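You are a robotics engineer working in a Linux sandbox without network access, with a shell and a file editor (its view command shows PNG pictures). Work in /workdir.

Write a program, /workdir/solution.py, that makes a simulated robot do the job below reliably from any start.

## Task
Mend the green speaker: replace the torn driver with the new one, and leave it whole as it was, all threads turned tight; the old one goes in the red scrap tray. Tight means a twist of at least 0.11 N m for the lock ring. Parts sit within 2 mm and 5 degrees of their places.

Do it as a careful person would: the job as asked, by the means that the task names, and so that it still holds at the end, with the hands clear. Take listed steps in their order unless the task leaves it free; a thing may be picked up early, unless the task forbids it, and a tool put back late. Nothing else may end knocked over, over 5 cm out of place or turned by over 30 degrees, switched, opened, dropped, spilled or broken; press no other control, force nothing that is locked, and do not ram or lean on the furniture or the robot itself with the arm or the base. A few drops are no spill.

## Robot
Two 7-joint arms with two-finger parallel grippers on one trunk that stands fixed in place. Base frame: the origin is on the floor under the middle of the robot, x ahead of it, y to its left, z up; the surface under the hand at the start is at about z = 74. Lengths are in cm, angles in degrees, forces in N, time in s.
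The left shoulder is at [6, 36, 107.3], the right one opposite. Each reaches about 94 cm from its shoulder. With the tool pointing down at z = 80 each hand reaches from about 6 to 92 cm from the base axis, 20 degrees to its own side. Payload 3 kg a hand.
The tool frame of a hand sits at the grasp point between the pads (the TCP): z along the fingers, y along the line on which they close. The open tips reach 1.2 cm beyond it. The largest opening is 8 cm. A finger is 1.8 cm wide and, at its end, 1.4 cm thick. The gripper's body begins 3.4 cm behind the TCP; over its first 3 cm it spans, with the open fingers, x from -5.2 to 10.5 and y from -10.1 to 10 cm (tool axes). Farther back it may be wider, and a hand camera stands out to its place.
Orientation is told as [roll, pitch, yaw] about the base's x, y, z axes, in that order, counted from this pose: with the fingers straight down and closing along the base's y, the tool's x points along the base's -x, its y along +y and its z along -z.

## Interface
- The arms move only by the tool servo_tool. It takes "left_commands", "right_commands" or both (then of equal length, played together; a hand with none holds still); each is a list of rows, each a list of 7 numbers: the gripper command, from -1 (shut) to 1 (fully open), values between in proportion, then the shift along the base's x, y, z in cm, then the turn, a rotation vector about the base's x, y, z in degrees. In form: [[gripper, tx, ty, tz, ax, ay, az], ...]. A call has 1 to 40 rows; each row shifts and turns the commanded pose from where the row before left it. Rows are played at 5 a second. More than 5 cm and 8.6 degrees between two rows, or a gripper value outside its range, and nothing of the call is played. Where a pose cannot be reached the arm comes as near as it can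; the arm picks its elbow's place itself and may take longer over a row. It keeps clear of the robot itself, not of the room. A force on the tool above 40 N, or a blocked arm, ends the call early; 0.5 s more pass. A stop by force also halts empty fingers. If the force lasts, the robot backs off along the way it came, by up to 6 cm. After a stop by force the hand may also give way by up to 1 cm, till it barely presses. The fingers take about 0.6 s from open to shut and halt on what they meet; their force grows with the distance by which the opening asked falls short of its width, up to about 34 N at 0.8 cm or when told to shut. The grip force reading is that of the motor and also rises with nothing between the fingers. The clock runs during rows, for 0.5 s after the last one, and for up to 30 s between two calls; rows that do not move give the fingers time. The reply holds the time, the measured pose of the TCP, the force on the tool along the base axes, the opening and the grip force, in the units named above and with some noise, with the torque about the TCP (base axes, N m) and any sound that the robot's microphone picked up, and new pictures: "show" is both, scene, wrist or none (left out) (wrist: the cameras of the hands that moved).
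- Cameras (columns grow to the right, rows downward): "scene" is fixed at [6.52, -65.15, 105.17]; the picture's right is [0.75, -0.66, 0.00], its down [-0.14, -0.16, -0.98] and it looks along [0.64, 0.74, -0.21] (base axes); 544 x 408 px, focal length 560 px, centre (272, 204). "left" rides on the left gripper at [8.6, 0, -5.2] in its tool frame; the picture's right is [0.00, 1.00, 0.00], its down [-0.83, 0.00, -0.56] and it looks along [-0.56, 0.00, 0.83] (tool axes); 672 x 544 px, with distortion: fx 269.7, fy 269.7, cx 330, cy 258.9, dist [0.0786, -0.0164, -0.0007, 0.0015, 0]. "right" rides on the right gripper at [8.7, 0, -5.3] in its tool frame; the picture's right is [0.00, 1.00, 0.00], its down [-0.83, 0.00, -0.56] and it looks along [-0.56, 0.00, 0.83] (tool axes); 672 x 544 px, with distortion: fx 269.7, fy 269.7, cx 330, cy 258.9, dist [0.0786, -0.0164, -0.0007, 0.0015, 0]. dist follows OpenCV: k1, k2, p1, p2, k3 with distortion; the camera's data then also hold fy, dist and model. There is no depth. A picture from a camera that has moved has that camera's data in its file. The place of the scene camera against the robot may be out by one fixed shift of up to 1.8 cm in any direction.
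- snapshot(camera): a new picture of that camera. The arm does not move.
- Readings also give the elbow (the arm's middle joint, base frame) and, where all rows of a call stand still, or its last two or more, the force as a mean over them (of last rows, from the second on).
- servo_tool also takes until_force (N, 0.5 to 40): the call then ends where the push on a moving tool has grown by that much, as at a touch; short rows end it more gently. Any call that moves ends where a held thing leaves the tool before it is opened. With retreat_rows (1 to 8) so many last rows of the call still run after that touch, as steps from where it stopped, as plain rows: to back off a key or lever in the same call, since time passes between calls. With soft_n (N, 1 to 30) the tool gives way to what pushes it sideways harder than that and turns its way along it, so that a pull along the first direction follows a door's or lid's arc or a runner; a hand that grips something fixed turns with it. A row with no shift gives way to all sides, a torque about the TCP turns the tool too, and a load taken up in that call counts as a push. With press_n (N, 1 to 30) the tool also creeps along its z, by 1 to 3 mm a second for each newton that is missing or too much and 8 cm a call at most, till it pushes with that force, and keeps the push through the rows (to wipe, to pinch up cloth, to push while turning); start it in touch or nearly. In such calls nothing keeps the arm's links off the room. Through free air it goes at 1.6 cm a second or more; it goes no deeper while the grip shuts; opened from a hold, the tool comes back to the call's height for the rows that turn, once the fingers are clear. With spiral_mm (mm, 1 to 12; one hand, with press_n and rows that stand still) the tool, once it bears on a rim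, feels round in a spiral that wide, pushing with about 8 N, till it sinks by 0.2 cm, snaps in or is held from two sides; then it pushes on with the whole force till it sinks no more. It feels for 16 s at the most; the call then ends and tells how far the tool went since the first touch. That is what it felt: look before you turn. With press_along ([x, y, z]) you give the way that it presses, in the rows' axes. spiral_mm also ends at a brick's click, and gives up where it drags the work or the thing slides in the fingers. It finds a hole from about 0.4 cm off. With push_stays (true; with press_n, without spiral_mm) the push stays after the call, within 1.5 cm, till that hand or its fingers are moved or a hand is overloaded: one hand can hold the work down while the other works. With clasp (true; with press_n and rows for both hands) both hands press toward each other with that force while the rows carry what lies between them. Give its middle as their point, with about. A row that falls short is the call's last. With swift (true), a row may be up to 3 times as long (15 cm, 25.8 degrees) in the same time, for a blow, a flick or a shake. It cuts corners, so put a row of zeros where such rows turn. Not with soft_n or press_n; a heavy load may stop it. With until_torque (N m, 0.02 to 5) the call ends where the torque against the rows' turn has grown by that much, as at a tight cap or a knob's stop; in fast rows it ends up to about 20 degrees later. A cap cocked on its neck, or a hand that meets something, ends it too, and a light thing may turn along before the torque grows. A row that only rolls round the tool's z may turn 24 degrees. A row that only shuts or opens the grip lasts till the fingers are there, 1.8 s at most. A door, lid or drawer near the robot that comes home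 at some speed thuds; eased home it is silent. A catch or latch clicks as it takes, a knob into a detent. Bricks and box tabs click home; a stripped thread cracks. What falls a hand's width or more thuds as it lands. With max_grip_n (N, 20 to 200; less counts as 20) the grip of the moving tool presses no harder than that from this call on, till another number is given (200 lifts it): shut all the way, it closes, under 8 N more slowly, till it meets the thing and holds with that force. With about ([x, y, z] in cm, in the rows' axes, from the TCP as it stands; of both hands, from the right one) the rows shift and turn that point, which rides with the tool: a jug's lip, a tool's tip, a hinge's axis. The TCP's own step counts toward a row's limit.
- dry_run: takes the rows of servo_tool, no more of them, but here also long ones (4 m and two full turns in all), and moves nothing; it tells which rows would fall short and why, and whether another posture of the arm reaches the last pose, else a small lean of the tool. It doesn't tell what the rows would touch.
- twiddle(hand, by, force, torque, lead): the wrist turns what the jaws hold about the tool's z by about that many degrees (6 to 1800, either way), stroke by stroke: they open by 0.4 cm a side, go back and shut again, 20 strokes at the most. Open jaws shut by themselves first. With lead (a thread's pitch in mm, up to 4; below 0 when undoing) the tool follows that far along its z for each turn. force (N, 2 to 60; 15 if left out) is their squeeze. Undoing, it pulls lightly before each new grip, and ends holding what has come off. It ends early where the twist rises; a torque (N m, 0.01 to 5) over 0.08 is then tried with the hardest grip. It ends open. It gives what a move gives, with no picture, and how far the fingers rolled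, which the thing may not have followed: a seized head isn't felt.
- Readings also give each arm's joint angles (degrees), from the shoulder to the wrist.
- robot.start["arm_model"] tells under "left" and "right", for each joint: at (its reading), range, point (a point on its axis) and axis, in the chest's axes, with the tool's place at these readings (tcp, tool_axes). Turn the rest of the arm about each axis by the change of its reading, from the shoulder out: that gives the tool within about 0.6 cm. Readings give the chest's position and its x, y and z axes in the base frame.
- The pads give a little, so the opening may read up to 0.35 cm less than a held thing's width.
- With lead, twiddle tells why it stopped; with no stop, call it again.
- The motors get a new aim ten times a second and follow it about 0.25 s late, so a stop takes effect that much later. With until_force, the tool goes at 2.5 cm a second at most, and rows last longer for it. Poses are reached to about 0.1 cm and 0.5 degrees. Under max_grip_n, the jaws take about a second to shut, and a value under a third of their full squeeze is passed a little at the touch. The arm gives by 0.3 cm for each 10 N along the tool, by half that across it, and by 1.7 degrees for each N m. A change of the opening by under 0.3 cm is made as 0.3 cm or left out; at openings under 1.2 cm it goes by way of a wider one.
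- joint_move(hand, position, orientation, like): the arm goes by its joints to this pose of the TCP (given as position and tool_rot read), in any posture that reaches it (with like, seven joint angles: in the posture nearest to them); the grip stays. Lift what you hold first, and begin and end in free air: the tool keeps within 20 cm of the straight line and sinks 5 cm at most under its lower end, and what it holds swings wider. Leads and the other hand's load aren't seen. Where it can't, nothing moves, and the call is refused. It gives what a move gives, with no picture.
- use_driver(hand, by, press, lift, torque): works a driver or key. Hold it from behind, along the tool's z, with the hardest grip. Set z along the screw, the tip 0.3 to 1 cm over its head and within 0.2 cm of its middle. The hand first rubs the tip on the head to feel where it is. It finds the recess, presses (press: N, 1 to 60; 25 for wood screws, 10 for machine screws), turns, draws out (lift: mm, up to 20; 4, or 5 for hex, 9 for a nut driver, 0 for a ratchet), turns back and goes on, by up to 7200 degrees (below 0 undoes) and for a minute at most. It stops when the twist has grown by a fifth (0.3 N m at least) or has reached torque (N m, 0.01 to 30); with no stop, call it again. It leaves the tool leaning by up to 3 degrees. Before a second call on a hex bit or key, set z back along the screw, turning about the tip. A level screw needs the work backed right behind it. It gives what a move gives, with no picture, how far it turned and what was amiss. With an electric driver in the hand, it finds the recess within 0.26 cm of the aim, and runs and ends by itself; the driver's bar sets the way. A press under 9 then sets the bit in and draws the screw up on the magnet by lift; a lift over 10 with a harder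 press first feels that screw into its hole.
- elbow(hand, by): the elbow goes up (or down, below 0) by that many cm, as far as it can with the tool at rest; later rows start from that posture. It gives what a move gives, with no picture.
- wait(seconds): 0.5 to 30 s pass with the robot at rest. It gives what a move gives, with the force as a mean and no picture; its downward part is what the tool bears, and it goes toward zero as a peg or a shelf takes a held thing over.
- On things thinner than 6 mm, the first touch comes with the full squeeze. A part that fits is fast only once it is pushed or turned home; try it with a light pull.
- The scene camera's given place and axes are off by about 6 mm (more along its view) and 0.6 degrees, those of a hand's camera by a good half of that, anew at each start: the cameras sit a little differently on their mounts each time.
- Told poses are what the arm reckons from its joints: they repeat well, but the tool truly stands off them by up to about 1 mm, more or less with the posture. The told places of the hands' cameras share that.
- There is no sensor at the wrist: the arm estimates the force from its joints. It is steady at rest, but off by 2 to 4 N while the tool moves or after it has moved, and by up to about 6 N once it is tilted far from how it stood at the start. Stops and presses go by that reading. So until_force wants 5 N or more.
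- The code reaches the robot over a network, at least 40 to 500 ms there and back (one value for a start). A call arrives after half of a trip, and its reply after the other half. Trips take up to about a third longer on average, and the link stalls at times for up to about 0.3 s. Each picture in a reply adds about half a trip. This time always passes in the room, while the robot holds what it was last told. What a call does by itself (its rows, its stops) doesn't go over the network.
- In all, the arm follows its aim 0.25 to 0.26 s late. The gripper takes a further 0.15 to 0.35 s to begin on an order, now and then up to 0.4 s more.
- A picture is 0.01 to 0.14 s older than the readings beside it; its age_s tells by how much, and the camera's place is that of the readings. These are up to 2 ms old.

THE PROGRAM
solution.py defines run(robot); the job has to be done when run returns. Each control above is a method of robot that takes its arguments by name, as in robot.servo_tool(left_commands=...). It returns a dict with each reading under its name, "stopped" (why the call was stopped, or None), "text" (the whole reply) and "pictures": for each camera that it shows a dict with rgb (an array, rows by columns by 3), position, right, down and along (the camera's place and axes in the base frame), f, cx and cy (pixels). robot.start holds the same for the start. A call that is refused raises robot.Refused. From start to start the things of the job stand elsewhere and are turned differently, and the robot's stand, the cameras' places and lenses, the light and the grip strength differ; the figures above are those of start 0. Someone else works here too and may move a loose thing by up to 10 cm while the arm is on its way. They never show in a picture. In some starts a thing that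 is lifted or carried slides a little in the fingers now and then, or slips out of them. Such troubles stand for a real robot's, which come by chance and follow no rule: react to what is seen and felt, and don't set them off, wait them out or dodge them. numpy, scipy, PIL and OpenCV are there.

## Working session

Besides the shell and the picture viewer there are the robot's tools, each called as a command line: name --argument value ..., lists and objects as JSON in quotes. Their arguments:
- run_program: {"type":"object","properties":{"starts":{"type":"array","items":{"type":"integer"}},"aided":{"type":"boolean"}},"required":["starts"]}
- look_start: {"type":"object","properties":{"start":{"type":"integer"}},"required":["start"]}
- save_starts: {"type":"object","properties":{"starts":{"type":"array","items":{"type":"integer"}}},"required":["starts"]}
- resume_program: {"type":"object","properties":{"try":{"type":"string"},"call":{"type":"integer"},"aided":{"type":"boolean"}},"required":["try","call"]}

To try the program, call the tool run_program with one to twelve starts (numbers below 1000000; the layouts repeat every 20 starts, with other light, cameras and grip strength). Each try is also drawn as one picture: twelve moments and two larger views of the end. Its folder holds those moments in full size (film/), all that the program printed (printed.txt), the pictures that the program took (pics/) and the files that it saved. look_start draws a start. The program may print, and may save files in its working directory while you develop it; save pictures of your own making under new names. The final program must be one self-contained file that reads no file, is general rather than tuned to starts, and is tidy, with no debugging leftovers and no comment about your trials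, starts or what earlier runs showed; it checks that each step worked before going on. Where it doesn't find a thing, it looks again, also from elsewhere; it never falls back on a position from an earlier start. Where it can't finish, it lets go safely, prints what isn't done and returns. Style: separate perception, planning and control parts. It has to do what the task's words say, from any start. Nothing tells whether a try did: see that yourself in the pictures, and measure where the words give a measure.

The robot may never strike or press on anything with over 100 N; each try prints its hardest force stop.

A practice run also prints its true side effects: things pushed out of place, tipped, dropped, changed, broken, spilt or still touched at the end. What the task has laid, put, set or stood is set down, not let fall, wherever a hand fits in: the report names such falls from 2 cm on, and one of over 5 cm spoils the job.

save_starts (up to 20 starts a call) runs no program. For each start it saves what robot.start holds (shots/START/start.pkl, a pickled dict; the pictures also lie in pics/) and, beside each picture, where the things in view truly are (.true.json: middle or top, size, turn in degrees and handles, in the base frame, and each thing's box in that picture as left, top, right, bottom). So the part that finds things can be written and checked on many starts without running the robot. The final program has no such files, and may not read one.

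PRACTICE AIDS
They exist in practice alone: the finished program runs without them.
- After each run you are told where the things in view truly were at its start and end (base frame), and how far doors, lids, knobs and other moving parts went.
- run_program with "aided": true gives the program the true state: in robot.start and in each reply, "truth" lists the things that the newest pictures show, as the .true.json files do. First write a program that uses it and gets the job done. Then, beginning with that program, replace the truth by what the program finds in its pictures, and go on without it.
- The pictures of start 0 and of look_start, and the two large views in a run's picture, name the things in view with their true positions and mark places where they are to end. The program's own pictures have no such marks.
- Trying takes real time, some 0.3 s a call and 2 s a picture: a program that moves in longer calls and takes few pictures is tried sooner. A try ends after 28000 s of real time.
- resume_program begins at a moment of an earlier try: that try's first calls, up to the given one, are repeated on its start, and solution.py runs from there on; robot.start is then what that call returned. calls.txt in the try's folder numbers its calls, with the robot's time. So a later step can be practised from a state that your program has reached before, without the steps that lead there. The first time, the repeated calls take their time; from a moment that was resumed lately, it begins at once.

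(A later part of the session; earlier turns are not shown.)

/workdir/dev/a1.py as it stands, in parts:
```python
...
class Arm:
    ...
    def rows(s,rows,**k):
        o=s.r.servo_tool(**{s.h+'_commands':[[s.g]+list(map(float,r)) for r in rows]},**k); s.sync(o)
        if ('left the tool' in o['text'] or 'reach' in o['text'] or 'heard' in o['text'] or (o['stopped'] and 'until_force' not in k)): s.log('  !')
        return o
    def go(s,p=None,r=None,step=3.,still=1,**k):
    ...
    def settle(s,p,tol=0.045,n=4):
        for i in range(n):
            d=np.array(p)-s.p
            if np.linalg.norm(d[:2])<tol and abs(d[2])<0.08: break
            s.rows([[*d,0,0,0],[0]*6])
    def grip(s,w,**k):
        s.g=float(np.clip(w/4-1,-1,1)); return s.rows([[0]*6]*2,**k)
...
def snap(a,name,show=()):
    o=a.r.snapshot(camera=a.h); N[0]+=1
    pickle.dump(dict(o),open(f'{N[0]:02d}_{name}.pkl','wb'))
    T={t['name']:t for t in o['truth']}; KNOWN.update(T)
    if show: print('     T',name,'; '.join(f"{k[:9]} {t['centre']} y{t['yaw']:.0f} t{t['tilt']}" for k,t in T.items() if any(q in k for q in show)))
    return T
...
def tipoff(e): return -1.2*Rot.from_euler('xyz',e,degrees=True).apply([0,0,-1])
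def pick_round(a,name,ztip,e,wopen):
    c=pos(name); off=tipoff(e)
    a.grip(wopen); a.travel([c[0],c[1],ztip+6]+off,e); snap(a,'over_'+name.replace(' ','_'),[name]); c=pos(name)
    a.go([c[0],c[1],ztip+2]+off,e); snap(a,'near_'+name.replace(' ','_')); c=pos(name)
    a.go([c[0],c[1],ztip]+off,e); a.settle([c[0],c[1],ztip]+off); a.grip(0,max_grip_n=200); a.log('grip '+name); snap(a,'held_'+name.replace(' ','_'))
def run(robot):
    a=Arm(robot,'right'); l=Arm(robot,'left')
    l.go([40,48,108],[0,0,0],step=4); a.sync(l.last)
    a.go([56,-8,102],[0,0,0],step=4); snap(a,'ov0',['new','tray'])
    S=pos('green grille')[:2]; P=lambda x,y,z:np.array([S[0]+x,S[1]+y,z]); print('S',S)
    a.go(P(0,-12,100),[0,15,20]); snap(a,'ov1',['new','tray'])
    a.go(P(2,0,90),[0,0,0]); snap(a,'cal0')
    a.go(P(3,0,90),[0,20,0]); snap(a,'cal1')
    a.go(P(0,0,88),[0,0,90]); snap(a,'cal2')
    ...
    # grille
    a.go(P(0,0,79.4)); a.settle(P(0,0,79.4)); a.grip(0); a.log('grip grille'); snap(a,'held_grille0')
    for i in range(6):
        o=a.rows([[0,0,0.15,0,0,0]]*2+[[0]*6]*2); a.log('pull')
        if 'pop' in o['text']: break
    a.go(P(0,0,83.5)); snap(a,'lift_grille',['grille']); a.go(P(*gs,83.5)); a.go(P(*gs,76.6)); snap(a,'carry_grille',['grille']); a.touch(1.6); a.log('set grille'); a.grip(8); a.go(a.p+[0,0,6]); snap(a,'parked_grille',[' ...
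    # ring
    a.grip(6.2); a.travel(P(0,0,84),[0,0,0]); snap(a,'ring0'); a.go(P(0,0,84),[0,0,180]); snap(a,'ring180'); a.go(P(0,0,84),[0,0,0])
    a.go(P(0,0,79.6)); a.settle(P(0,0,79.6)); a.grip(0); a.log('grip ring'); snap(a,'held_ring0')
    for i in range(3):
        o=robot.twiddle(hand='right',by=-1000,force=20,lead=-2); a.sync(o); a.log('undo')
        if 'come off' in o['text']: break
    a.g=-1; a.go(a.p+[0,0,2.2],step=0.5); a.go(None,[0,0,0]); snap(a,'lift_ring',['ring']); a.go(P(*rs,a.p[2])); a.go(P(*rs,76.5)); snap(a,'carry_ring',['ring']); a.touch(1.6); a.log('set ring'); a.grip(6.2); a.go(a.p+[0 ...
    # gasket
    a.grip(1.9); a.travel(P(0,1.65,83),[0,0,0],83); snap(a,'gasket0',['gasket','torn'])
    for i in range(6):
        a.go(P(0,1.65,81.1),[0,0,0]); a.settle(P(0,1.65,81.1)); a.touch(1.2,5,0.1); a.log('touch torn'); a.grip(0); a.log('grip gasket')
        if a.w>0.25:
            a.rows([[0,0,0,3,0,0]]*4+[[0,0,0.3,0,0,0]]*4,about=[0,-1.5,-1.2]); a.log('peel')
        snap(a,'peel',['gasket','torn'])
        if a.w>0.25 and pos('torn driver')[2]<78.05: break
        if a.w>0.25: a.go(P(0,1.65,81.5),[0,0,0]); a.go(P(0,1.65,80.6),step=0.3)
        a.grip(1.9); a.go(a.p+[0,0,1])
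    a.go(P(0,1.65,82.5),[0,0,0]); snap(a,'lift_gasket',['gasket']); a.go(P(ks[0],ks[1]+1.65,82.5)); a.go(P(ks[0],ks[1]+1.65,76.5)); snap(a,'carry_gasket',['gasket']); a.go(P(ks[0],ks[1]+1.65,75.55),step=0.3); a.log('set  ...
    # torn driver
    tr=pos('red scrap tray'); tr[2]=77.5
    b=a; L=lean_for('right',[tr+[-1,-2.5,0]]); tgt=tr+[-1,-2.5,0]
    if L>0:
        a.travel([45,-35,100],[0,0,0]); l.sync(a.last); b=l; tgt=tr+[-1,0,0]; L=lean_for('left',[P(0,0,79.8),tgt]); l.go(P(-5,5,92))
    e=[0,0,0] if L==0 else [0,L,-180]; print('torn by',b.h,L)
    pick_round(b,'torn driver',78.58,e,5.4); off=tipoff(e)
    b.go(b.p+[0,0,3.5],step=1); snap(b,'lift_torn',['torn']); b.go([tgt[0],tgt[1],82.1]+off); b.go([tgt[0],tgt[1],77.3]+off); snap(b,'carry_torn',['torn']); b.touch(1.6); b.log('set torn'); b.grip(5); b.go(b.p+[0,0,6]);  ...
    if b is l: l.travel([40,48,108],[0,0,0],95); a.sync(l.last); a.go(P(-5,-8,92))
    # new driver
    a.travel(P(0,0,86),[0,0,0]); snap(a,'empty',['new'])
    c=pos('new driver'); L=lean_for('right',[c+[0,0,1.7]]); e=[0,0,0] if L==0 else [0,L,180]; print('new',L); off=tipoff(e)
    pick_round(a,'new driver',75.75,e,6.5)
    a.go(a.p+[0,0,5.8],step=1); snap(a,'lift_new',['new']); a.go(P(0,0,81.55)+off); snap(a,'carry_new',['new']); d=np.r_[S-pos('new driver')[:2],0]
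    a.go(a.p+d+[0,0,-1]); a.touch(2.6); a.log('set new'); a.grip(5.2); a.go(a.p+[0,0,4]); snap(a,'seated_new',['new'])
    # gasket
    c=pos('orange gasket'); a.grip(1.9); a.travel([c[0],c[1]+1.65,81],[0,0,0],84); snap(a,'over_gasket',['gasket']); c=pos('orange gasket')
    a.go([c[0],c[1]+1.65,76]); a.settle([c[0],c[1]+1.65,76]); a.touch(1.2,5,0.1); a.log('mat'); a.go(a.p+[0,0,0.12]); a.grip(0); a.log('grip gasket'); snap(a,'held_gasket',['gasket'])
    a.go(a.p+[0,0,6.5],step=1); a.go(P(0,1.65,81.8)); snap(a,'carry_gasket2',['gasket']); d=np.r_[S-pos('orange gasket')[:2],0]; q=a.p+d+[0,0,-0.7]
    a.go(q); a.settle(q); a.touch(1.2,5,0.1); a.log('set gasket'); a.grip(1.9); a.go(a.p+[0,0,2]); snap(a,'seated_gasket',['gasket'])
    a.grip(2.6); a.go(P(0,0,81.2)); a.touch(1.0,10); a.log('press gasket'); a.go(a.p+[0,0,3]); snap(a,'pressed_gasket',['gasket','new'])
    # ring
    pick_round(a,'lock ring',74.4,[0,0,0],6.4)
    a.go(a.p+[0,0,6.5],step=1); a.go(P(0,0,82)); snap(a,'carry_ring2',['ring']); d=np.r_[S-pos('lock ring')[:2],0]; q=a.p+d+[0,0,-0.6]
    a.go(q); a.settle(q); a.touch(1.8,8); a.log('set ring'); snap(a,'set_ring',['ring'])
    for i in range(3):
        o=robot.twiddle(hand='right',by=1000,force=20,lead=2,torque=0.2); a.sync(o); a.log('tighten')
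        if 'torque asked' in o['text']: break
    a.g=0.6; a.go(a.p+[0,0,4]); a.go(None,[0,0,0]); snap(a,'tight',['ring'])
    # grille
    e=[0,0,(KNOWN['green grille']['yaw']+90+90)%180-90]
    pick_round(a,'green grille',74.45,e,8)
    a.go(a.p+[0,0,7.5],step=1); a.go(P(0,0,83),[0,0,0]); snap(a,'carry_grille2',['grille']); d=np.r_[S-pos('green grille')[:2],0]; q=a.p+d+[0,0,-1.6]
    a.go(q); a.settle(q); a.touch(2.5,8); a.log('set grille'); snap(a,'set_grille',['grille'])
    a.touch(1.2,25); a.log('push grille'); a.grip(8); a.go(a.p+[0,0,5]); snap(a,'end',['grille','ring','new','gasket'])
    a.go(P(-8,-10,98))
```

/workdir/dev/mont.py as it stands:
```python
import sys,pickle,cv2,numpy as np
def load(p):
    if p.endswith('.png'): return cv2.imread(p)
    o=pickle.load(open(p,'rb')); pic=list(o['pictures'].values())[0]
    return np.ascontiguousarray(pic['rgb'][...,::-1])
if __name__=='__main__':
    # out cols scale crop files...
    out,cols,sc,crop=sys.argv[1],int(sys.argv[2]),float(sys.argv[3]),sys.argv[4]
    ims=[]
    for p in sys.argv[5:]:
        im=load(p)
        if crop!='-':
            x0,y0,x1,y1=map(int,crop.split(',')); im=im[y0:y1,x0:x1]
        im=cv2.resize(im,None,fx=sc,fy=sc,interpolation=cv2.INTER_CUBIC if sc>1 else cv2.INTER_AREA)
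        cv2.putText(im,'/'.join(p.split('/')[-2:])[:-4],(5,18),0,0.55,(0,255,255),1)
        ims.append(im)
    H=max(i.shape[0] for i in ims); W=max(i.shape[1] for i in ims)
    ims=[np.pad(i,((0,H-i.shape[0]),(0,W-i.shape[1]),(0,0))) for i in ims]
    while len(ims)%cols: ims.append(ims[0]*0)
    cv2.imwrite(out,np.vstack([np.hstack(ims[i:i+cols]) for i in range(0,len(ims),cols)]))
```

```bash
cd /workdir; grep -E "undo" runs/026_start3/printed.txt | cut -c60-300; for s in 1 2 3; do grep -E "grip torn|lift_torn|set torn|grip new|lift_new|carry_new|set new|seated_new|torn by|^new" runs/026_start$s/printed.txt | cut -c1-120; done; python3 dev/mont.py view/m1.png 3 2 220,240,440,460 runs/026_start4/*held_torn*.pkl runs/026_start4/*held_new*.pkl runs/026_start4/*held_green*.pkl runs/026_start4/*carry_gasket.pkl runs/026_start4/*carry_gasket2.pkl runs/026_start1/*_peel.pkl
```

```text
6, 0.4] w 7.99 0.0 ['fingers rolled: -23.0', 'strokes: 2', 'stopped: it turns too hard, or the strokes slip, at about 4.88 N m']
, -0.9] w 5.65 0.0 ['fingers rolled: 0.0', 'strokes: 0', 'stopped: the grip shut on nothing']
4, -0.7] w 4.55 20.1 ['fingers rolled: -761.0', 'strokes: 6', 'stopped: it has come off its thread and is still held']
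torn by right 0
227 grip torn driver [54.65, 2.04, 79.79] [0.0, 0.0, -0.0] F [-2.0, -0.2, -3.5] w 3.65 39.7 
     T lift_torn torn driv [54.5, 1.9, 81.4] y-97 t0
236 set torn [61.54, 16.52, 78.34] [0.0, 0.0, -0.0] F [-1.7, -1.6, -0.7] w 0.0 31.1 ['stopped in row 6 (right hand): the
new 0
254 grip new driver [57.2, -11.63, 76.96] [0.0, 0.0, 0.0] F [-0.8, -0.2, -3.5] w 3.66 40.0 
     T lift_new new drive [57.2, -11.7, 81.1] y22 t0
     T carry_new new drive [54.6, 2.0, 81.2] y22 t0
266 set new [54.48, 2.04, 79.75] [0.0, 0.0, 0.0] F [-1.9, -1.0, -1.4] w 3.66 39.9 ['stopped in row 21 (right hand): the 
     T seated_new new drive [54.5, 2.0, 77.9] y22 t0
torn by left 0
197 grip torn driver [64.51, 2.0, 79.79] [0.0, 0.0, 0.0] F [-2.0, 0.5, -0.4] w 3.63 37.7 
     T lift_torn torn driv [64.5, 2.0, 81.4] y-90 t0
207 set torn [71.5, 18.92, 77.61] [0.0, 0.0, 0.0] F [-1.3, -0.4, 0.9] w 3.63 38.0 ['stopped in row 12 (left hand): the f
new 0
233 grip new driver [58.5, -14.79, 76.88] [0.0, 0.0, -0.0] F [1.1, -0.8, 0.4] w 3.66 38.1 
     T lift_new new drive [58.4, -14.9, 81.2] y-70 t1
     T carry_new new drive [64.6, 2.0, 81.2] y-70 t1
245 set new [64.52, 2.11, 79.7] [0.0, 0.0, -0.0] F [0.0, 0.5, -1.1] w 3.66 37.6 ['stopped in row 21 (right hand): the fo
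     T seated_new new drive [64.5, 2.0, 77.9] y-70 t0
torn by left 0
237 grip torn driver [69.52, -7.93, 79.78] [0.0, 0.0, 0.0] F [-3.4, 0.0, -0.4] w 3.64 41.6 
     T lift_torn torn driv [69.5, -7.9, 81.5] y-95 t0
246 set torn [76.46, 8.97, 77.57] [0.0, 0.0, 0.0] F [-1.9, -0.5, 1.8] w 3.64 41.9 ['stopped in row 12 (left hand): the f
new 0
272 grip new driver [78.61, -18.41, 76.99] [0.0, 0.0, 0.0] F [-0.4, 0.8, 0.0] w 3.65 42.4 
     T lift_new new drive [78.6, -18.4, 81.2] y-180 t0
     T carry_new new drive [69.5, -8.0, 81.0] y-180 t0
284 set new [69.55, -7.95, 79.8] [0.0, 0.0, 0.0] F [0.0, 1.7, 0.0] w 3.65 42.0 ['stopped in row 20 (right hand): the for
     T seated_new new drive [69.5, -8.0, 77.9] y-180 t0
```

View /workdir/view/m1.png

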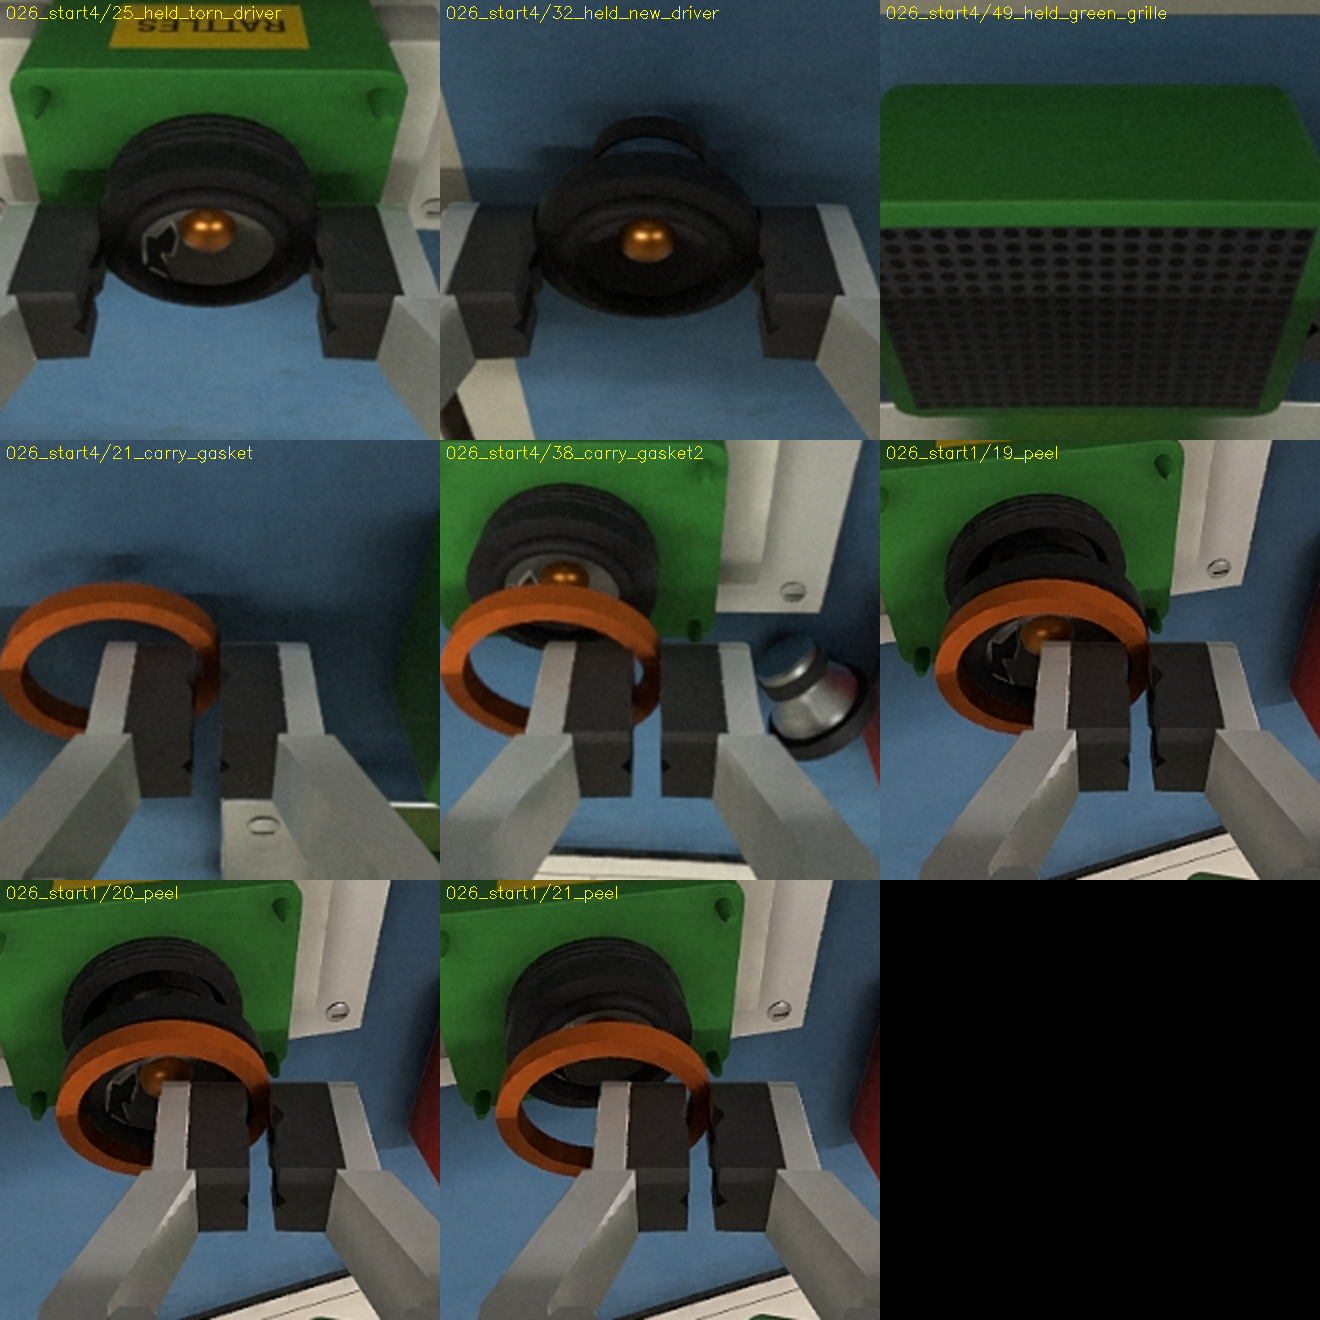

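```bash
cd /workdir; grep -A4 "lift_torn" runs/026_start1/printed.txt | cut -c1-220; python3 - <<'E'
s=open('dev/a1.py').read()
s=s.replace("SH={","""LOGF=[None]
def print(*a):
    if LOGF[0] is None: LOGF[0]=open('log.txt','w')
    t=' '.join(map(str,a))
    for x,y in (("the force on the tool changed by as much as was asked","TOUCH"),("; the commanded pose",""),("(right hand)",""),("(left hand)","")): t=t.replace(x,y)
    LOGF[0].write(t+'\\n'); LOGF[0].flush()
SH={""",1)
s=s.replace("a.go(P(0,0,79.6)); a.settle(P(0,0,79.6))","a.go(P(0,0,79.9)); a.settle(P(0,0,79.9))").replace("a.go(P(*rs,76.5))","a.go(P(*rs,76.8))").replace("'lock ring',74.4","'lock ring',74.65").replace("a.go(P(0,0,82)); snap(a,'carry_ring2'","a.go(P(0,0,82.3)); snap(a,'carry_ring2'")
s=s.replace("a.rows([[0,0,0,3,0,0]]*4+","a.rows([[0,0,0,3.5,0,0]]*4+")
# retry a pick after a slip
s=s.replace("""def run(robot):""","""def lift(a,name,ztip,e,wopen,dz,pick=pick_round):
    for k in range(4):
        pick(a,name,ztip,e,wopen); w=a.w; o=a.go(a.p+[0,0,dz],step=1)
        if 'left the tool' not in o['text'] and abs(a.w-w)<0.3: return
        a.grip(wopen); a.go(a.p+[0,0,4]); snap(a,'slipped',[name])
def run(robot):""")
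s=s.replace("""pick_round(b,'torn driver',78.58,e,5.4); off=tipoff(e)
    b.go(b.p+[0,0,3.5],step=1);""","""lift(b,'torn driver',78.58,e,5.4,3.5); off=tipoff(e);""")
s=s.replace("""pick_round(a,'new driver',75.75,e,6.5)
    a.go(a.p+[0,0,5.8],step=1);""","""lift(a,'new driver',75.75,e,6.5,5.8);""")
s=s.replace("""pick_round(a,'lock ring',74.65,[0,0,0],6.4)
    a.go(a.p+[0,0,6.5],step=1);""","""lift(a,'lock ring',74.65,[0,0,0],6.4,6.5);""")
s=s.replace("""pick_round(a,'green grille',74.45,e,8)
    a.go(a.p+[0,0,7.5],step=1);""","""lift(a,'green grille',74.45,e,8,7.5);""")
open('dev/a1.py','w').write(s)
E
cp dev/a1.py solution.py
```

```text
     T lift_torn torn driv [54.5, 1.9, 81.4] y-97 t0
234   ! [61.5, 16.48, 78.54] [0.0, 0.0, -0.0] F [-2.2, -1.3, -1.7] w 0.0 30.8 ['stopped in row 3 (right hand): the held thing left the tool; the commanded pose is now the measured one']
     T carry_torn torn driv [61.2, 16.5, 75.7] y-98 t0
236 set torn [61.54, 16.52, 78.34] [0.0, 0.0, -0.0] F [-1.7, -1.6, -0.7] w 0.0 31.1 ['stopped in row 6 (right hand): the force on the tool changed by as much as was asked; the commanded pose now l']
     T parked_torn torn driv [61.3, 16.5, 75.7] y-98 t0
```

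run_program --starts '[5,6,7,8,9,10,11,12,13,14]' --aided true

```text
start 5: the program ran to its end; ended at 523 s after 199 calls; force stops 0; side effects: none; picture: runs/027_start5/film.png
truly, at the start (base frame, cm): new driver middle [61.1, -24.0, 75.3], turned 161.0 degrees; green grille middle [59.5, -8.0, 79.0], turned -90.0 degrees; scrap top [67.5, 9.0, 74.4], turned -90.0 degrees; red plug middle [58.0, 15.6, 74.5], turned -180.0 degrees; red plug middle [54.0, 16.0, 74.5], turned -180.0 degrees; red audio lead middle [58.0, 31.0, 74.2]; red audio lead middle [54.0, 31.4, 74.2]; red plug middle [50.0, 15.2, 74.5], turned -180.0 degrees; red audio lead middle [50.0, 30.6, 74.2]; red scrap tray middle [67.5, 9.0, 75.5], turned -90.0 degrees; red plug middle [58.0, 46.4, 74.5], turned 0.0 degrees; red plug middle [54.0, 46.8, 74.5], turned 0.0 degrees; red plug middle [50.0, 46.0, 74.5], turned 0.0 degrees; slim white plug middle [56.0, 51.8, 74.4], turned -180.0 degrees; slim white plug middle [52.0, 51.4, 74.4], turned -180.0 degrees; slim white plug middle [48.0, 52.0, 74.4], turned -180.0 degrees
truly, at the end (base frame, cm): new driver middle [59.5, -8.0, 77.9], turned 112.0 degrees; orange gasket middle [59.4, -7.9, 79.2], turned -138.0 degrees; lock ring middle [57.8, -9.7, 79.6], turned 179.0 degrees; green grille middle [59.9, -8.6, 80.6], turned -90.0 degrees; torn driver middle [66.5, 6.0, 75.7], turned -86.0 degrees; scrap top [67.5, 8.5, 74.4], turned -90.0 degrees; slim white plug middle [48.0, 52.0, 74.4], turned -180.0 degrees; red plug middle [50.0, 46.0, 74.5], turned 0.0 degrees; slim white plug middle [52.0, 51.4, 74.4], turned -180.0 degrees; red plug middle [54.0, 46.8, 74.5], turned 0.0 degrees; slim white plug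 middle [56.0, 51.8, 74.4], turned -180.0 degrees; red plug middle [58.0, 46.4, 74.5], turned 0.0 degrees; red scrap tray middle [67.5, 8.5, 75.5], turned -90.0 degrees; red audio lead middle [50.0, 30.6, 74.2]; red audio lead middle [54.0, 31.4, 74.2]; red plug middle [50.0, 15.2, 74.5], turned -180.0 degrees

start 6: the program ran to its end; ended at 380 s after 201 calls; force stops 0; side effects: none; picture: runs/027_start6/film.png
truly, at the start (base frame, cm): new driver middle [63.4, -9.2, 75.3], turned 41.0 degrees; green grille middle [59.5, 7.0, 79.0], turned -90.0 degrees; scrap top [67.5, 24.0, 74.4], turned -90.0 degrees; red plug middle [50.0, 30.2, 74.5], turned -180.0 degrees; red plug middle [54.0, 31.0, 74.5], turned -180.0 degrees; red plug middle [58.0, 30.6, 74.5], turned -180.0 degrees; red scrap tray middle [67.5, 24.0, 75.5], turned -90.0 degrees; red audio lead middle [50.0, 45.6, 74.2]; red audio lead middle [54.0, 46.4, 74.2]; red audio lead middle [58.0, 46.0, 74.2]; small red speaker middle [66.0, -58.5, 77.3], turned -94.0 degrees
truly, at the end (base frame, cm): green grille middle [59.5, 7.0, 79.0], turned -90.0 degrees; torn driver middle [66.4, 23.9, 75.7], turned -84.0 degrees; scrap top [67.5, 24.0, 74.4], turned -90.0 degrees; red audio lead middle [50.0, 45.6, 74.2]; red audio lead middle [54.0, 46.4, 74.2]; red audio lead middle [58.0, 46.0, 74.2]; red scrap tray middle [67.5, 24.0, 75.5], turned -90.0 degrees; red plug middle [50.0, 30.2, 74.5], turned -180.0 degrees; red plug middle [54.0, 31.0, 74.5], turned -180.0 degrees; slim white plug middle [52.0, 66.4, 74.4], turned -180.0 degrees; red plug middle [58.0, 30.6, 74.5], turned -180.0 degrees

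start 7: the program ran to its end; ended at 462 s after 243 calls; force stops 2, the hardest at 51 N; side effects: none; picture: runs/027_start7/film.png
truly, at the start (base frame, cm): new driver middle [75.8, -0.1, 75.3], turned -116.0 degrees; green grille middle [64.5, -3.0, 79.0], turned -90.0 degrees; scrap top [72.5, 14.0, 74.4], turned -90.0 degrees; red plug middle [55.0, 20.2, 74.5], turned -180.0 degrees; red plug middle [59.0, 21.0, 74.5], turned -180.0 degrees; red plug middle [63.0, 20.6, 74.5], turned -180.0 degrees; red audio lead middle [55.0, 35.6, 74.2]; red audio lead middle [59.0, 36.4, 74.2]; red audio lead middle [63.0, 36.0, 74.2]; red scrap tray middle [72.5, 14.0, 75.5], turned -90.0 degrees; red plug middle [55.0, 51.0, 74.5], turned 0.0 degrees; red plug middle [59.0, 51.8, 74.5], turned 0.0 degrees; red plug middle [63.0, 51.4, 74.5], turned 0.0 degrees; slim white plug middle [57.0, 56.4, 74.4], turned -180.0 degrees
truly, at the end (base frame, cm): new driver middle [64.5, -3.0, 77.9], turned -116.0 degrees; green grille middle [64.5, -3.0, 79.0], turned -90.0 degrees; torn driver middle [71.4, 13.9, 75.7], turned -95.0 degrees; scrap top [72.5, 14.0, 74.4], turned -90.0 degrees; red scrap tray middle [72.5, 14.0, 75.5], turned -90.0 degrees; red audio lead middle [59.0, 36.4, 74.2]; red plug middle [55.0, 20.2, 74.5], turned -180.0 degrees; red plug middle [59.0, 21.0, 74.5], turned -180.0 degrees; red plug middle [63.0, 20.6, 74.5], turned -180.0 degrees; red audio lead middle [63.0, 36.0, 74.2]; leaflet middle [97.7, -2.0, 87.3], turned -83.0 degrees

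start 8: the program ran to its end; ended at 409 s after 197 calls; force stops 0; side effects: none; picture: runs/027_start8/film.png
truly, at the start (base frame, cm): new driver middle [78.7, -11.8, 75.3], turned -67.0 degrees; green grille middle [69.5, -3.0, 79.0], turned -90.0 degrees; scrap top [77.5, 14.0, 74.4], turned -90.0 degrees; red plug middle [68.0, 20.6, 74.5], turned -180.0 degrees; red plug middle [64.0, 21.0, 74.5], turned -180.0 degrees; red plug middle [60.0, 20.2, 74.5], turned -180.0 degrees; red scrap tray middle [77.5, 14.0, 75.5], turned -90.0 degrees; red audio lead middle [68.0, 36.0, 74.2]; red audio lead middle [64.0, 36.4, 74.2]; red audio lead middle [60.0, 35.6, 74.2]
truly, at the end (base frame, cm): green grille middle [69.5, -3.0, 79.2], turned -90.0 degrees; torn driver middle [76.5, 13.9, 75.7], turned -97.0 degrees; scrap top [77.5, 14.0, 74.4], turned -90.0 degrees; red scrap tray middle [77.5, 14.0, 75.5], turned -90.0 degrees; slim white plug middle [58.0, 57.0, 74.4], turned -180.0 degrees; red plug middle [60.0, 51.0, 74.5], turned 0.0 degrees; red plug middle [60.0, 20.2, 74.5], turned -180.0 degrees; slim white plug middle [62.0, 56.4, 74.4], turned -180.0 degrees; red audio lead middle [60.0, 35.6, 74.2]; red plug middle [64.0, 21.0, 74.5], turned -180.0 degrees; red plug middle [68.0, 20.6, 74.5], turned -180.0 degrees; red audio lead middle [64.0, 36.4, 74.2]; slim white plug middle [66.0, 56.8, 74.4], turned -180.0 degrees; red plug middle [68.0, 51.4, 74.5], turned 0.0 degrees

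start 9: the program ran to its end; ended at 479 s after 232 calls; force stops 4, the hardest at 59 N; side effects: none; picture: runs/027_start9/film.png
truly, at the start (base frame, cm): new driver middle [61.1, -18.7, 75.3], turned 45.0 degrees; green grille middle [64.5, -8.0, 79.0], turned -90.0 degrees; scrap top [72.5, 9.0, 74.4], turned -90.0 degrees; red plug middle [63.0, 15.6, 74.5], turned -180.0 degrees; red audio lead middle [63.0, 31.0, 74.2]; red plug middle [59.0, 16.0, 74.5], turned -180.0 degrees; red audio lead middle [59.0, 31.4, 74.2]; red audio lead middle [55.0, 30.6, 74.2]; red plug middle [55.0, 15.2, 74.5], turned -180.0 degrees; red scrap tray middle [72.5, 9.0, 75.5], turned -90.0 degrees; red plug middle [63.0, 46.4, 74.5], turned 0.0 degrees; red plug middle [59.0, 46.8, 74.5], turned 0.0 degrees; red plug middle [55.0, 46.0, 74.5], turned 0.0 degrees; slim white plug middle [61.0, 51.8, 74.4], turned -180.0 degrees; slim white plug middle [57.0, 51.4, 74.4], turned -180.0 degrees; slim white plug middle [53.0, 52.0, 74.4], turned -180.0 degrees
truly, at the end (base frame, cm): green grille middle [64.5, -8.0, 79.0], turned -90.0 degrees; torn driver middle [65.9, 0.4, 75.8], turned 84.0 degrees; scrap top [72.5, 8.8, 74.4], turned -90.0 degrees; slim white plug middle [53.0, 52.0, 74.4], turned -180.0 degrees; red plug middle [55.0, 46.0, 74.5], turned 0.0 degrees; slim white plug middle [57.0, 51.4, 74.4], turned -180.0 degrees; red plug middle [59.0, 46.8, 74.5], turned 0.0 degrees; red scrap tray middle [72.5, 8.8, 75.5], turned -90.0 degrees; slim white plug middle [61.0, 51.8, 74.4], turned -180.0 degrees; red plug middle [63.0, 46.4, 74.5], turned 0.0 degrees; red audio lead middle [55.0, 30.6, 74.2]; red plug middle [55.0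, 15.2, 74.5], turned -180.0 degrees; red plug middle [59.0, 16.0, 74.5], turned -180.0 degrees; red plug middle [63.0, 15.6, 74.5], turned -180.0 degrees; red audio lead middle [59.0, 31.4, 74.2]; leaflet middle [93.6, -0.7, 87.3], turned -77.0 degrees

start 10: the program ran to its end; ended at 415 s after 193 calls; force stops 0; side effects: none; picture: runs/027_start10/film.png
truly, at the start (base frame, cm): new driver middle [55.8, -16.4, 75.3], turned 63.0 degrees; green grille middle [64.5, -3.0, 79.0], turned -90.0 degrees; scrap top [72.5, 14.0, 74.4], turned -90.0 degrees; red plug middle [55.0, 20.2, 74.5], turned -180.0 degrees; red plug middle [59.0, 21.0, 74.5], turned -180.0 degrees; red plug middle [63.0, 20.6, 74.5], turned -180.0 degrees; red scrap tray middle [72.5, 14.0, 75.5], turned -90.0 degrees; red audio lead middle [55.0, 35.6, 74.2]; red audio lead middle [59.0, 36.4, 74.2]; red audio lead middle [63.0, 36.0, 74.2]; red plug middle [55.0, 51.0, 74.5], turned 0.0 degrees
truly, at the end (base frame, cm): green grille middle [64.5, -3.0, 79.0], turned -90.0 degrees; torn driver middle [71.5, 14.0, 75.7], turned -86.0 degrees; scrap top [72.5, 14.0, 74.4], turned -90.0 degrees; red plug middle [55.0, 51.0, 74.5], turned 0.0 degrees; slim white plug middle [53.0, 57.0, 74.4], turned -180.0 degrees; slim white plug middle [57.0, 56.4, 74.4], turned -180.0 degrees; red plug middle [59.0, 51.8, 74.5], turned 0.0 degrees; red audio lead middle [55.0, 35.6, 74.2]; red scrap tray middle [72.5, 14.0, 75.5], turned -90.0 degrees; red audio lead middle [59.0, 36.4, 74.2]; slim white plug middle [61.0, 56.8, 74.4], turned -180.0 degrees; red plug middle [63.0, 51.4, 74.5], turned 0.0 degrees; red plug middle [55.0, 20.2, 74.5], turned -180.0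 degrees; red plug middle [59.0, 21.0, 74.5], turned -180.0 degrees; red plug middle [63.0, 20.6, 74.5], turned -180.0 degrees; red audio lead middle [63.0, 36.0, 74.2]

start 11: the program ran to its end; ended at 444 s after 221 calls; force stops 2, the hardest at 66 N; side effects: none; picture: runs/027_start11/film.png
truly, at the start (base frame, cm): new driver middle [63.7, -24.8, 75.3], turned 80.0 degrees; green grille middle [64.5, -13.0, 79.0], turned -90.0 degrees; scrap top [72.5, 4.0, 74.4], turned -90.0 degrees; red plug middle [59.0, 11.0, 74.5], turned 180.0 degrees; red plug middle [63.0, 10.6, 74.5], turned 180.0 degrees; red plug middle [55.0, 10.2, 74.5], turned 180.0 degrees; red audio lead middle [59.0, 26.4, 74.2]; red audio lead middle [63.0, 26.0, 74.2]; red audio lead middle [55.0, 25.6, 74.2]; red scrap tray middle [72.5, 4.0, 75.5], turned -90.0 degrees; red plug middle [55.0, 41.0, 74.5], turned 0.0 degrees; red plug middle [63.0, 41.4, 74.5], turned 0.0 degrees; red plug middle [59.0, 41.8, 74.5], turned 0.0 degrees
truly, at the end (base frame, cm): new driver middle [64.5, -13.0, 77.9], turned 70.0 degrees; green grille middle [64.5, -13.0, 79.0], turned -90.0 degrees; torn driver middle [71.5, 1.3, 75.7], turned -94.0 degrees; scrap top [72.5, 3.7, 74.4], turned -90.0 degrees; slim white plug middle [53.0, 47.0, 74.4], turned 180.0 degrees; red plug middle [55.0, 41.0, 74.5], turned 0.0 degrees; slim white plug middle [57.0, 46.4, 74.4], turned 180.0 degrees; red scrap tray middle [72.5, 3.7, 75.5], turned -90.0 degrees; red plug middle [59.0, 41.8, 74.5], turned 0.0 degrees; slim white plug middle [61.0, 46.8, 74.4], turned 180.0 degrees; red plug middle [55.0, 10.2, 74.5], turned 180.0 degrees; red plug middle [63.0, 41.4, 74.5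], turned 0.0 degrees; red plug middle [59.0, 11.0, 74.5], turned 180.0 degrees; red plug middle [63.0, 10.6, 74.5], turned 180.0 degrees; red audio lead middle [55.0, 25.6, 74.2]; red audio lead middle [59.0, 26.4, 74.2]

start 12: the program crashed; ended at 176 s after 84 calls; force stops 0; side effects: none; picture: runs/027_start12/film.png
truly, at the start (base frame, cm): new driver middle [82.4, -11.8, 75.3], turned 5.0 degrees; green grille middle [74.5, -13.0, 79.0], turned -90.0 degrees; scrap top [82.5, 4.0, 74.4], turned -90.0 degrees; red plug middle [65.0, 10.2, 74.5], turned 180.0 degrees; red audio lead middle [65.0, 25.6, 74.2]; red plug middle [69.0, 11.0, 74.5], turned 180.0 degrees; red audio lead middle [69.0, 26.4, 74.2]; red plug middle [73.0, 10.6, 74.5], turned 180.0 degrees; red audio lead middle [73.0, 26.0, 74.2]; red plug middle [65.0, 41.0, 74.5], turned 0.0 degrees; red plug middle [69.0, 41.8, 74.5], turned 0.0 degrees; red scrap tray middle [82.5, 4.0, 75.5], turned -90.0 degrees; slim white plug middle [63.0, 47.0, 74.4], turned 180.0 degrees; red plug middle [73.0, 41.4, 74.5], turned 0.0 degrees; slim white plug middle [67.0, 46.4, 74.4], turned 180.0 degrees
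truly, at the end (base frame, cm): new driver middle [82.4, -11.8, 75.3], turned 5.0 degrees; orange gasket middle [64.1, -22.0, 74.2], turned -89.0 degrees; lock ring middle [64.0, -4.1, 74.8], turned 83.0 degrees; green grille middle [64.0, -12.9, 75.1], turned -90.0 degrees; torn driver middle [74.5, -13.0, 77.9], turned -89.0 degrees; scrap top [82.5, 4.0, 74.4], turned -90.0 degrees; red scrap tray middle [82.5, 4.0, 75.5], turned -90.0 degrees; red plug middle [73.0, 10.6, 74.5], turned 180.0 degrees; red plug middle [65.0, 10.2, 74.5], turned 180.0 degrees; red plug middle [69.0, 11.0, 74.5], turned 180.0 degrees; leaflet middle [105.5, -1.8, 87.3], turned -101.0 degrees; red audio lead middle [65.0, 25.6, 74.2]; red audio lead middle [73.0, 26.0, 74.2]; red audio lead middle [69.0, 26.4, 74.2]
Traceback (most recent call last):
  File "solution.py", line 123, in run
    lift(b,'torn driver',78.58,e,5.4,3.5); off=tipoff(e); snap(b,'lift_torn',['torn']); b.go([tgt[0],tgt[1],82.1]+off); b.go([tgt[0],tgt[1],77.3]+off); snap(b,'carry_torn',['torn']); b.touch(1.6); b.log('set torn'); b.grip(5); b.go(b.p+[0,0,6]); snap(b,'parked_torn',['torn'])
    ~~~~^^^^^^^^^^^^^^^^^^^^^^^^^^^^^^^^^
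  File "solution.py", line 76, in lift
    pick(a,name,ztip,e,wopen); w=a.w; o=a.go(a.p+[0,0,dz],step=1)
    ~~~~^^^^^^^^^^^^^^^^^^^^^
  File "solution.py", line 73, in pick_round
    a.go([c[0],c[1],ztip]+off,e); a.settle([c[0],c[1],ztip]+off); a.grip(0,max_grip_n=200); a.log('grip '+name); snap(a,'held_'+name.replace(' ','_'))
                                  ~~~~~~~~^^^^^^^^^^^^^^^^^^^^^^
  File "solution.py", line 41, in settle
    s.rows([[*d,0,0,0],[0]*6])
    ~~~~~~^^^^^^^^^^^^^^^^^^^^
  File "solution.py", line 25, in rows
    o=s.r.servo_tool(**{s.h+'_commands':[[s.g]+list(map(float,r)) for r in rows]},**k); s.sync(o)
Refused: row 1 steps farther than a row can; nothing moved

start 13: the program ran to its end; ended at 356 s after 188 calls; force stops 0; side effects: none; picture: runs/027_start13/film.png
truly, at the start (base frame, cm): new driver middle [77.1, -20.4, 75.3], turned 180.0 degrees; green grille middle [64.5, -8.0, 79.0], turned -90.0 degrees; scrap top [72.5, 9.0, 74.4], turned -90.0 degrees; red plug middle [59.0, 16.0, 74.5], turned -180.0 degrees; red plug middle [63.0, 15.6, 74.5], turned -180.0 degrees; red plug middle [55.0, 15.2, 74.5], turned -180.0 degrees; red audio lead middle [59.0, 31.4, 74.2]; red audio lead middle [55.0, 30.6, 74.2]; red audio lead middle [63.0, 31.0, 74.2]; red scrap tray middle [72.5, 9.0, 75.5], turned -90.0 degrees; red plug middle [55.0, 46.0, 74.5], turned 0.0 degrees; red plug middle [63.0, 46.4, 74.5], turned 0.0 degrees; red plug middle [59.0, 46.8, 74.5], turned 0.0 degrees; slim white plug middle [57.0, 51.4, 74.4], turned -180.0 degrees; slim white plug middle [61.0, 51.8, 74.4], turned -180.0 degrees
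truly, at the end (base frame, cm): new driver middle [64.5, -8.0, 77.9], turned 180.0 degrees; green grille middle [64.5, -8.0, 79.0], turned -90.0 degrees; torn driver middle [71.5, 6.2, 75.7], turned -90.0 degrees; scrap top [72.5, 8.7, 74.4], turned -90.0 degrees; slim white plug middle [53.0, 52.0, 74.4], turned -180.0 degrees; red plug middle [55.0, 46.0, 74.5], turned 0.0 degrees; slim white plug middle [57.0, 51.4, 74.4], turned -180.0 degrees; red plug middle [59.0, 46.8, 74.5], turned 0.0 degrees; red scrap tray middle [72.5, 8.7, 75.5], turned -90.0 degrees; slim white plug middle [61.0, 51.8, 74.4], turned -180.0 degrees; red plug middle [63.0, 46.4, 74.5], turned 0.0 degrees; red plug middle [55.0, 15.2, 74.5], turned -180.0 degrees; red audio lead middle [55.0, 30.6, 74.2]; red plug middle [59.0, 16.0, 74.5], turned -180.0 degrees; red plug middle [63.0, 15.6, 74.5], turned -180.0 degrees; red audio lead middle [59.0, 31.4, 74.2]

start 14: the program crashed; ended at 232 s after 112 calls; force stops 1, the hardest at 62 N; side effects: none; picture: runs/027_start14/film.png
truly, at the start (base frame, cm): new driver middle [84.8, -3.0, 75.3], turned -139.0 degrees; green grille middle [74.5, -3.0, 79.0], turned -90.0 degrees; scrap top [82.5, 14.0, 74.4], turned -90.0 degrees; red plug middle [65.0, 20.2, 74.5], turned 180.0 degrees; red plug middle [69.0, 21.0, 74.5], turned 180.0 degrees; red plug middle [73.0, 20.6, 74.5], turned 180.0 degrees; red audio lead middle [65.0, 35.6, 74.2]; red audio lead middle [69.0, 36.4, 74.2]; red audio lead middle [73.0, 36.0, 74.2]; red scrap tray middle [82.5, 14.0, 75.5], turned -90.0 degrees
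truly, at the end (base frame, cm): new driver middle [84.8, -3.0, 75.3], turned -139.0 degrees; orange gasket middle [63.9, -12.2, 74.2], turned -89.0 degrees; lock ring middle [63.9, -12.2, 74.8], turned -44.0 degrees; green grille middle [64.1, -3.0, 75.1], turned -90.0 degrees; torn driver middle [81.6, 14.0, 75.7], turned -90.0 degrees; scrap top [82.5, 14.0, 74.4], turned -90.0 degrees; red scrap tray middle [82.5, 14.0, 75.5], turned -90.0 degrees; red plug middle [73.0, 20.6, 74.5], turned 180.0 degrees; leaflet middle [102.9, 5.0, 87.3], turned -86.0 degrees; red plug middle [69.0, 21.0, 74.5], turned 180.0 degrees; red plug middle [65.0, 20.2, 74.5], turned 180.0 degrees; red audio lead middle [73.0, 36.0, 74.2]; slim white plug middle [63.0, 57.0, 74.4], turned 180.0 degrees; red plug middle [65.0, 51.0, 74.5], turned 0.0 degrees; red audio lead middle [69.0, 36.4, 74.2]; red audio lead middle [65.0, 35.6, 74.2]
Traceback (most recent call last):
  File "solution.py", line 128, in run
    lift(a,'new driver',75.75,e,6.5,5.8); snap(a,'lift_new',['new']); a.go(P(0,0,81.55)+off); snap(a,'carry_new',['new']); d=np.r_[S-pos('new driver')[:2],0]
    ~~~~^^^^^^^^^^^^^^^^^^^^^^^^^^^^^^^^
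  File "solution.py", line 76, in lift
    pick(a,name,ztip,e,wopen); w=a.w; o=a.go(a.p+[0,0,dz],step=1)
    ~~~~^^^^^^^^^^^^^^^^^^^^^
  File "solution.py", line 73, in pick_round
    a.go([c[0],c[1],ztip]+off,e); a.settle([c[0],c[1],ztip]+off); a.grip(0,max_grip_n=200); a.log('grip '+name); snap(a,'held_'+name.replace(' ','_'))
                                  ~~~~~~~~^^^^^^^^^^^^^^^^^^^^^^
  File "solution.py", line 41, in settle
    s.rows([[*d,0,0,0],[0]*6])
    ~~~~~~^^^^^^^^^^^^^^^^^^^^
  File "solution.py", line 25, in rows
    o=s.r.servo_tool(**{s.h+'_commands':[[s.g]+list(map(float,r)) for r in rows]},**k); s.sync(o)
Refused: row 1 steps farther than a row can; nothing moved
```

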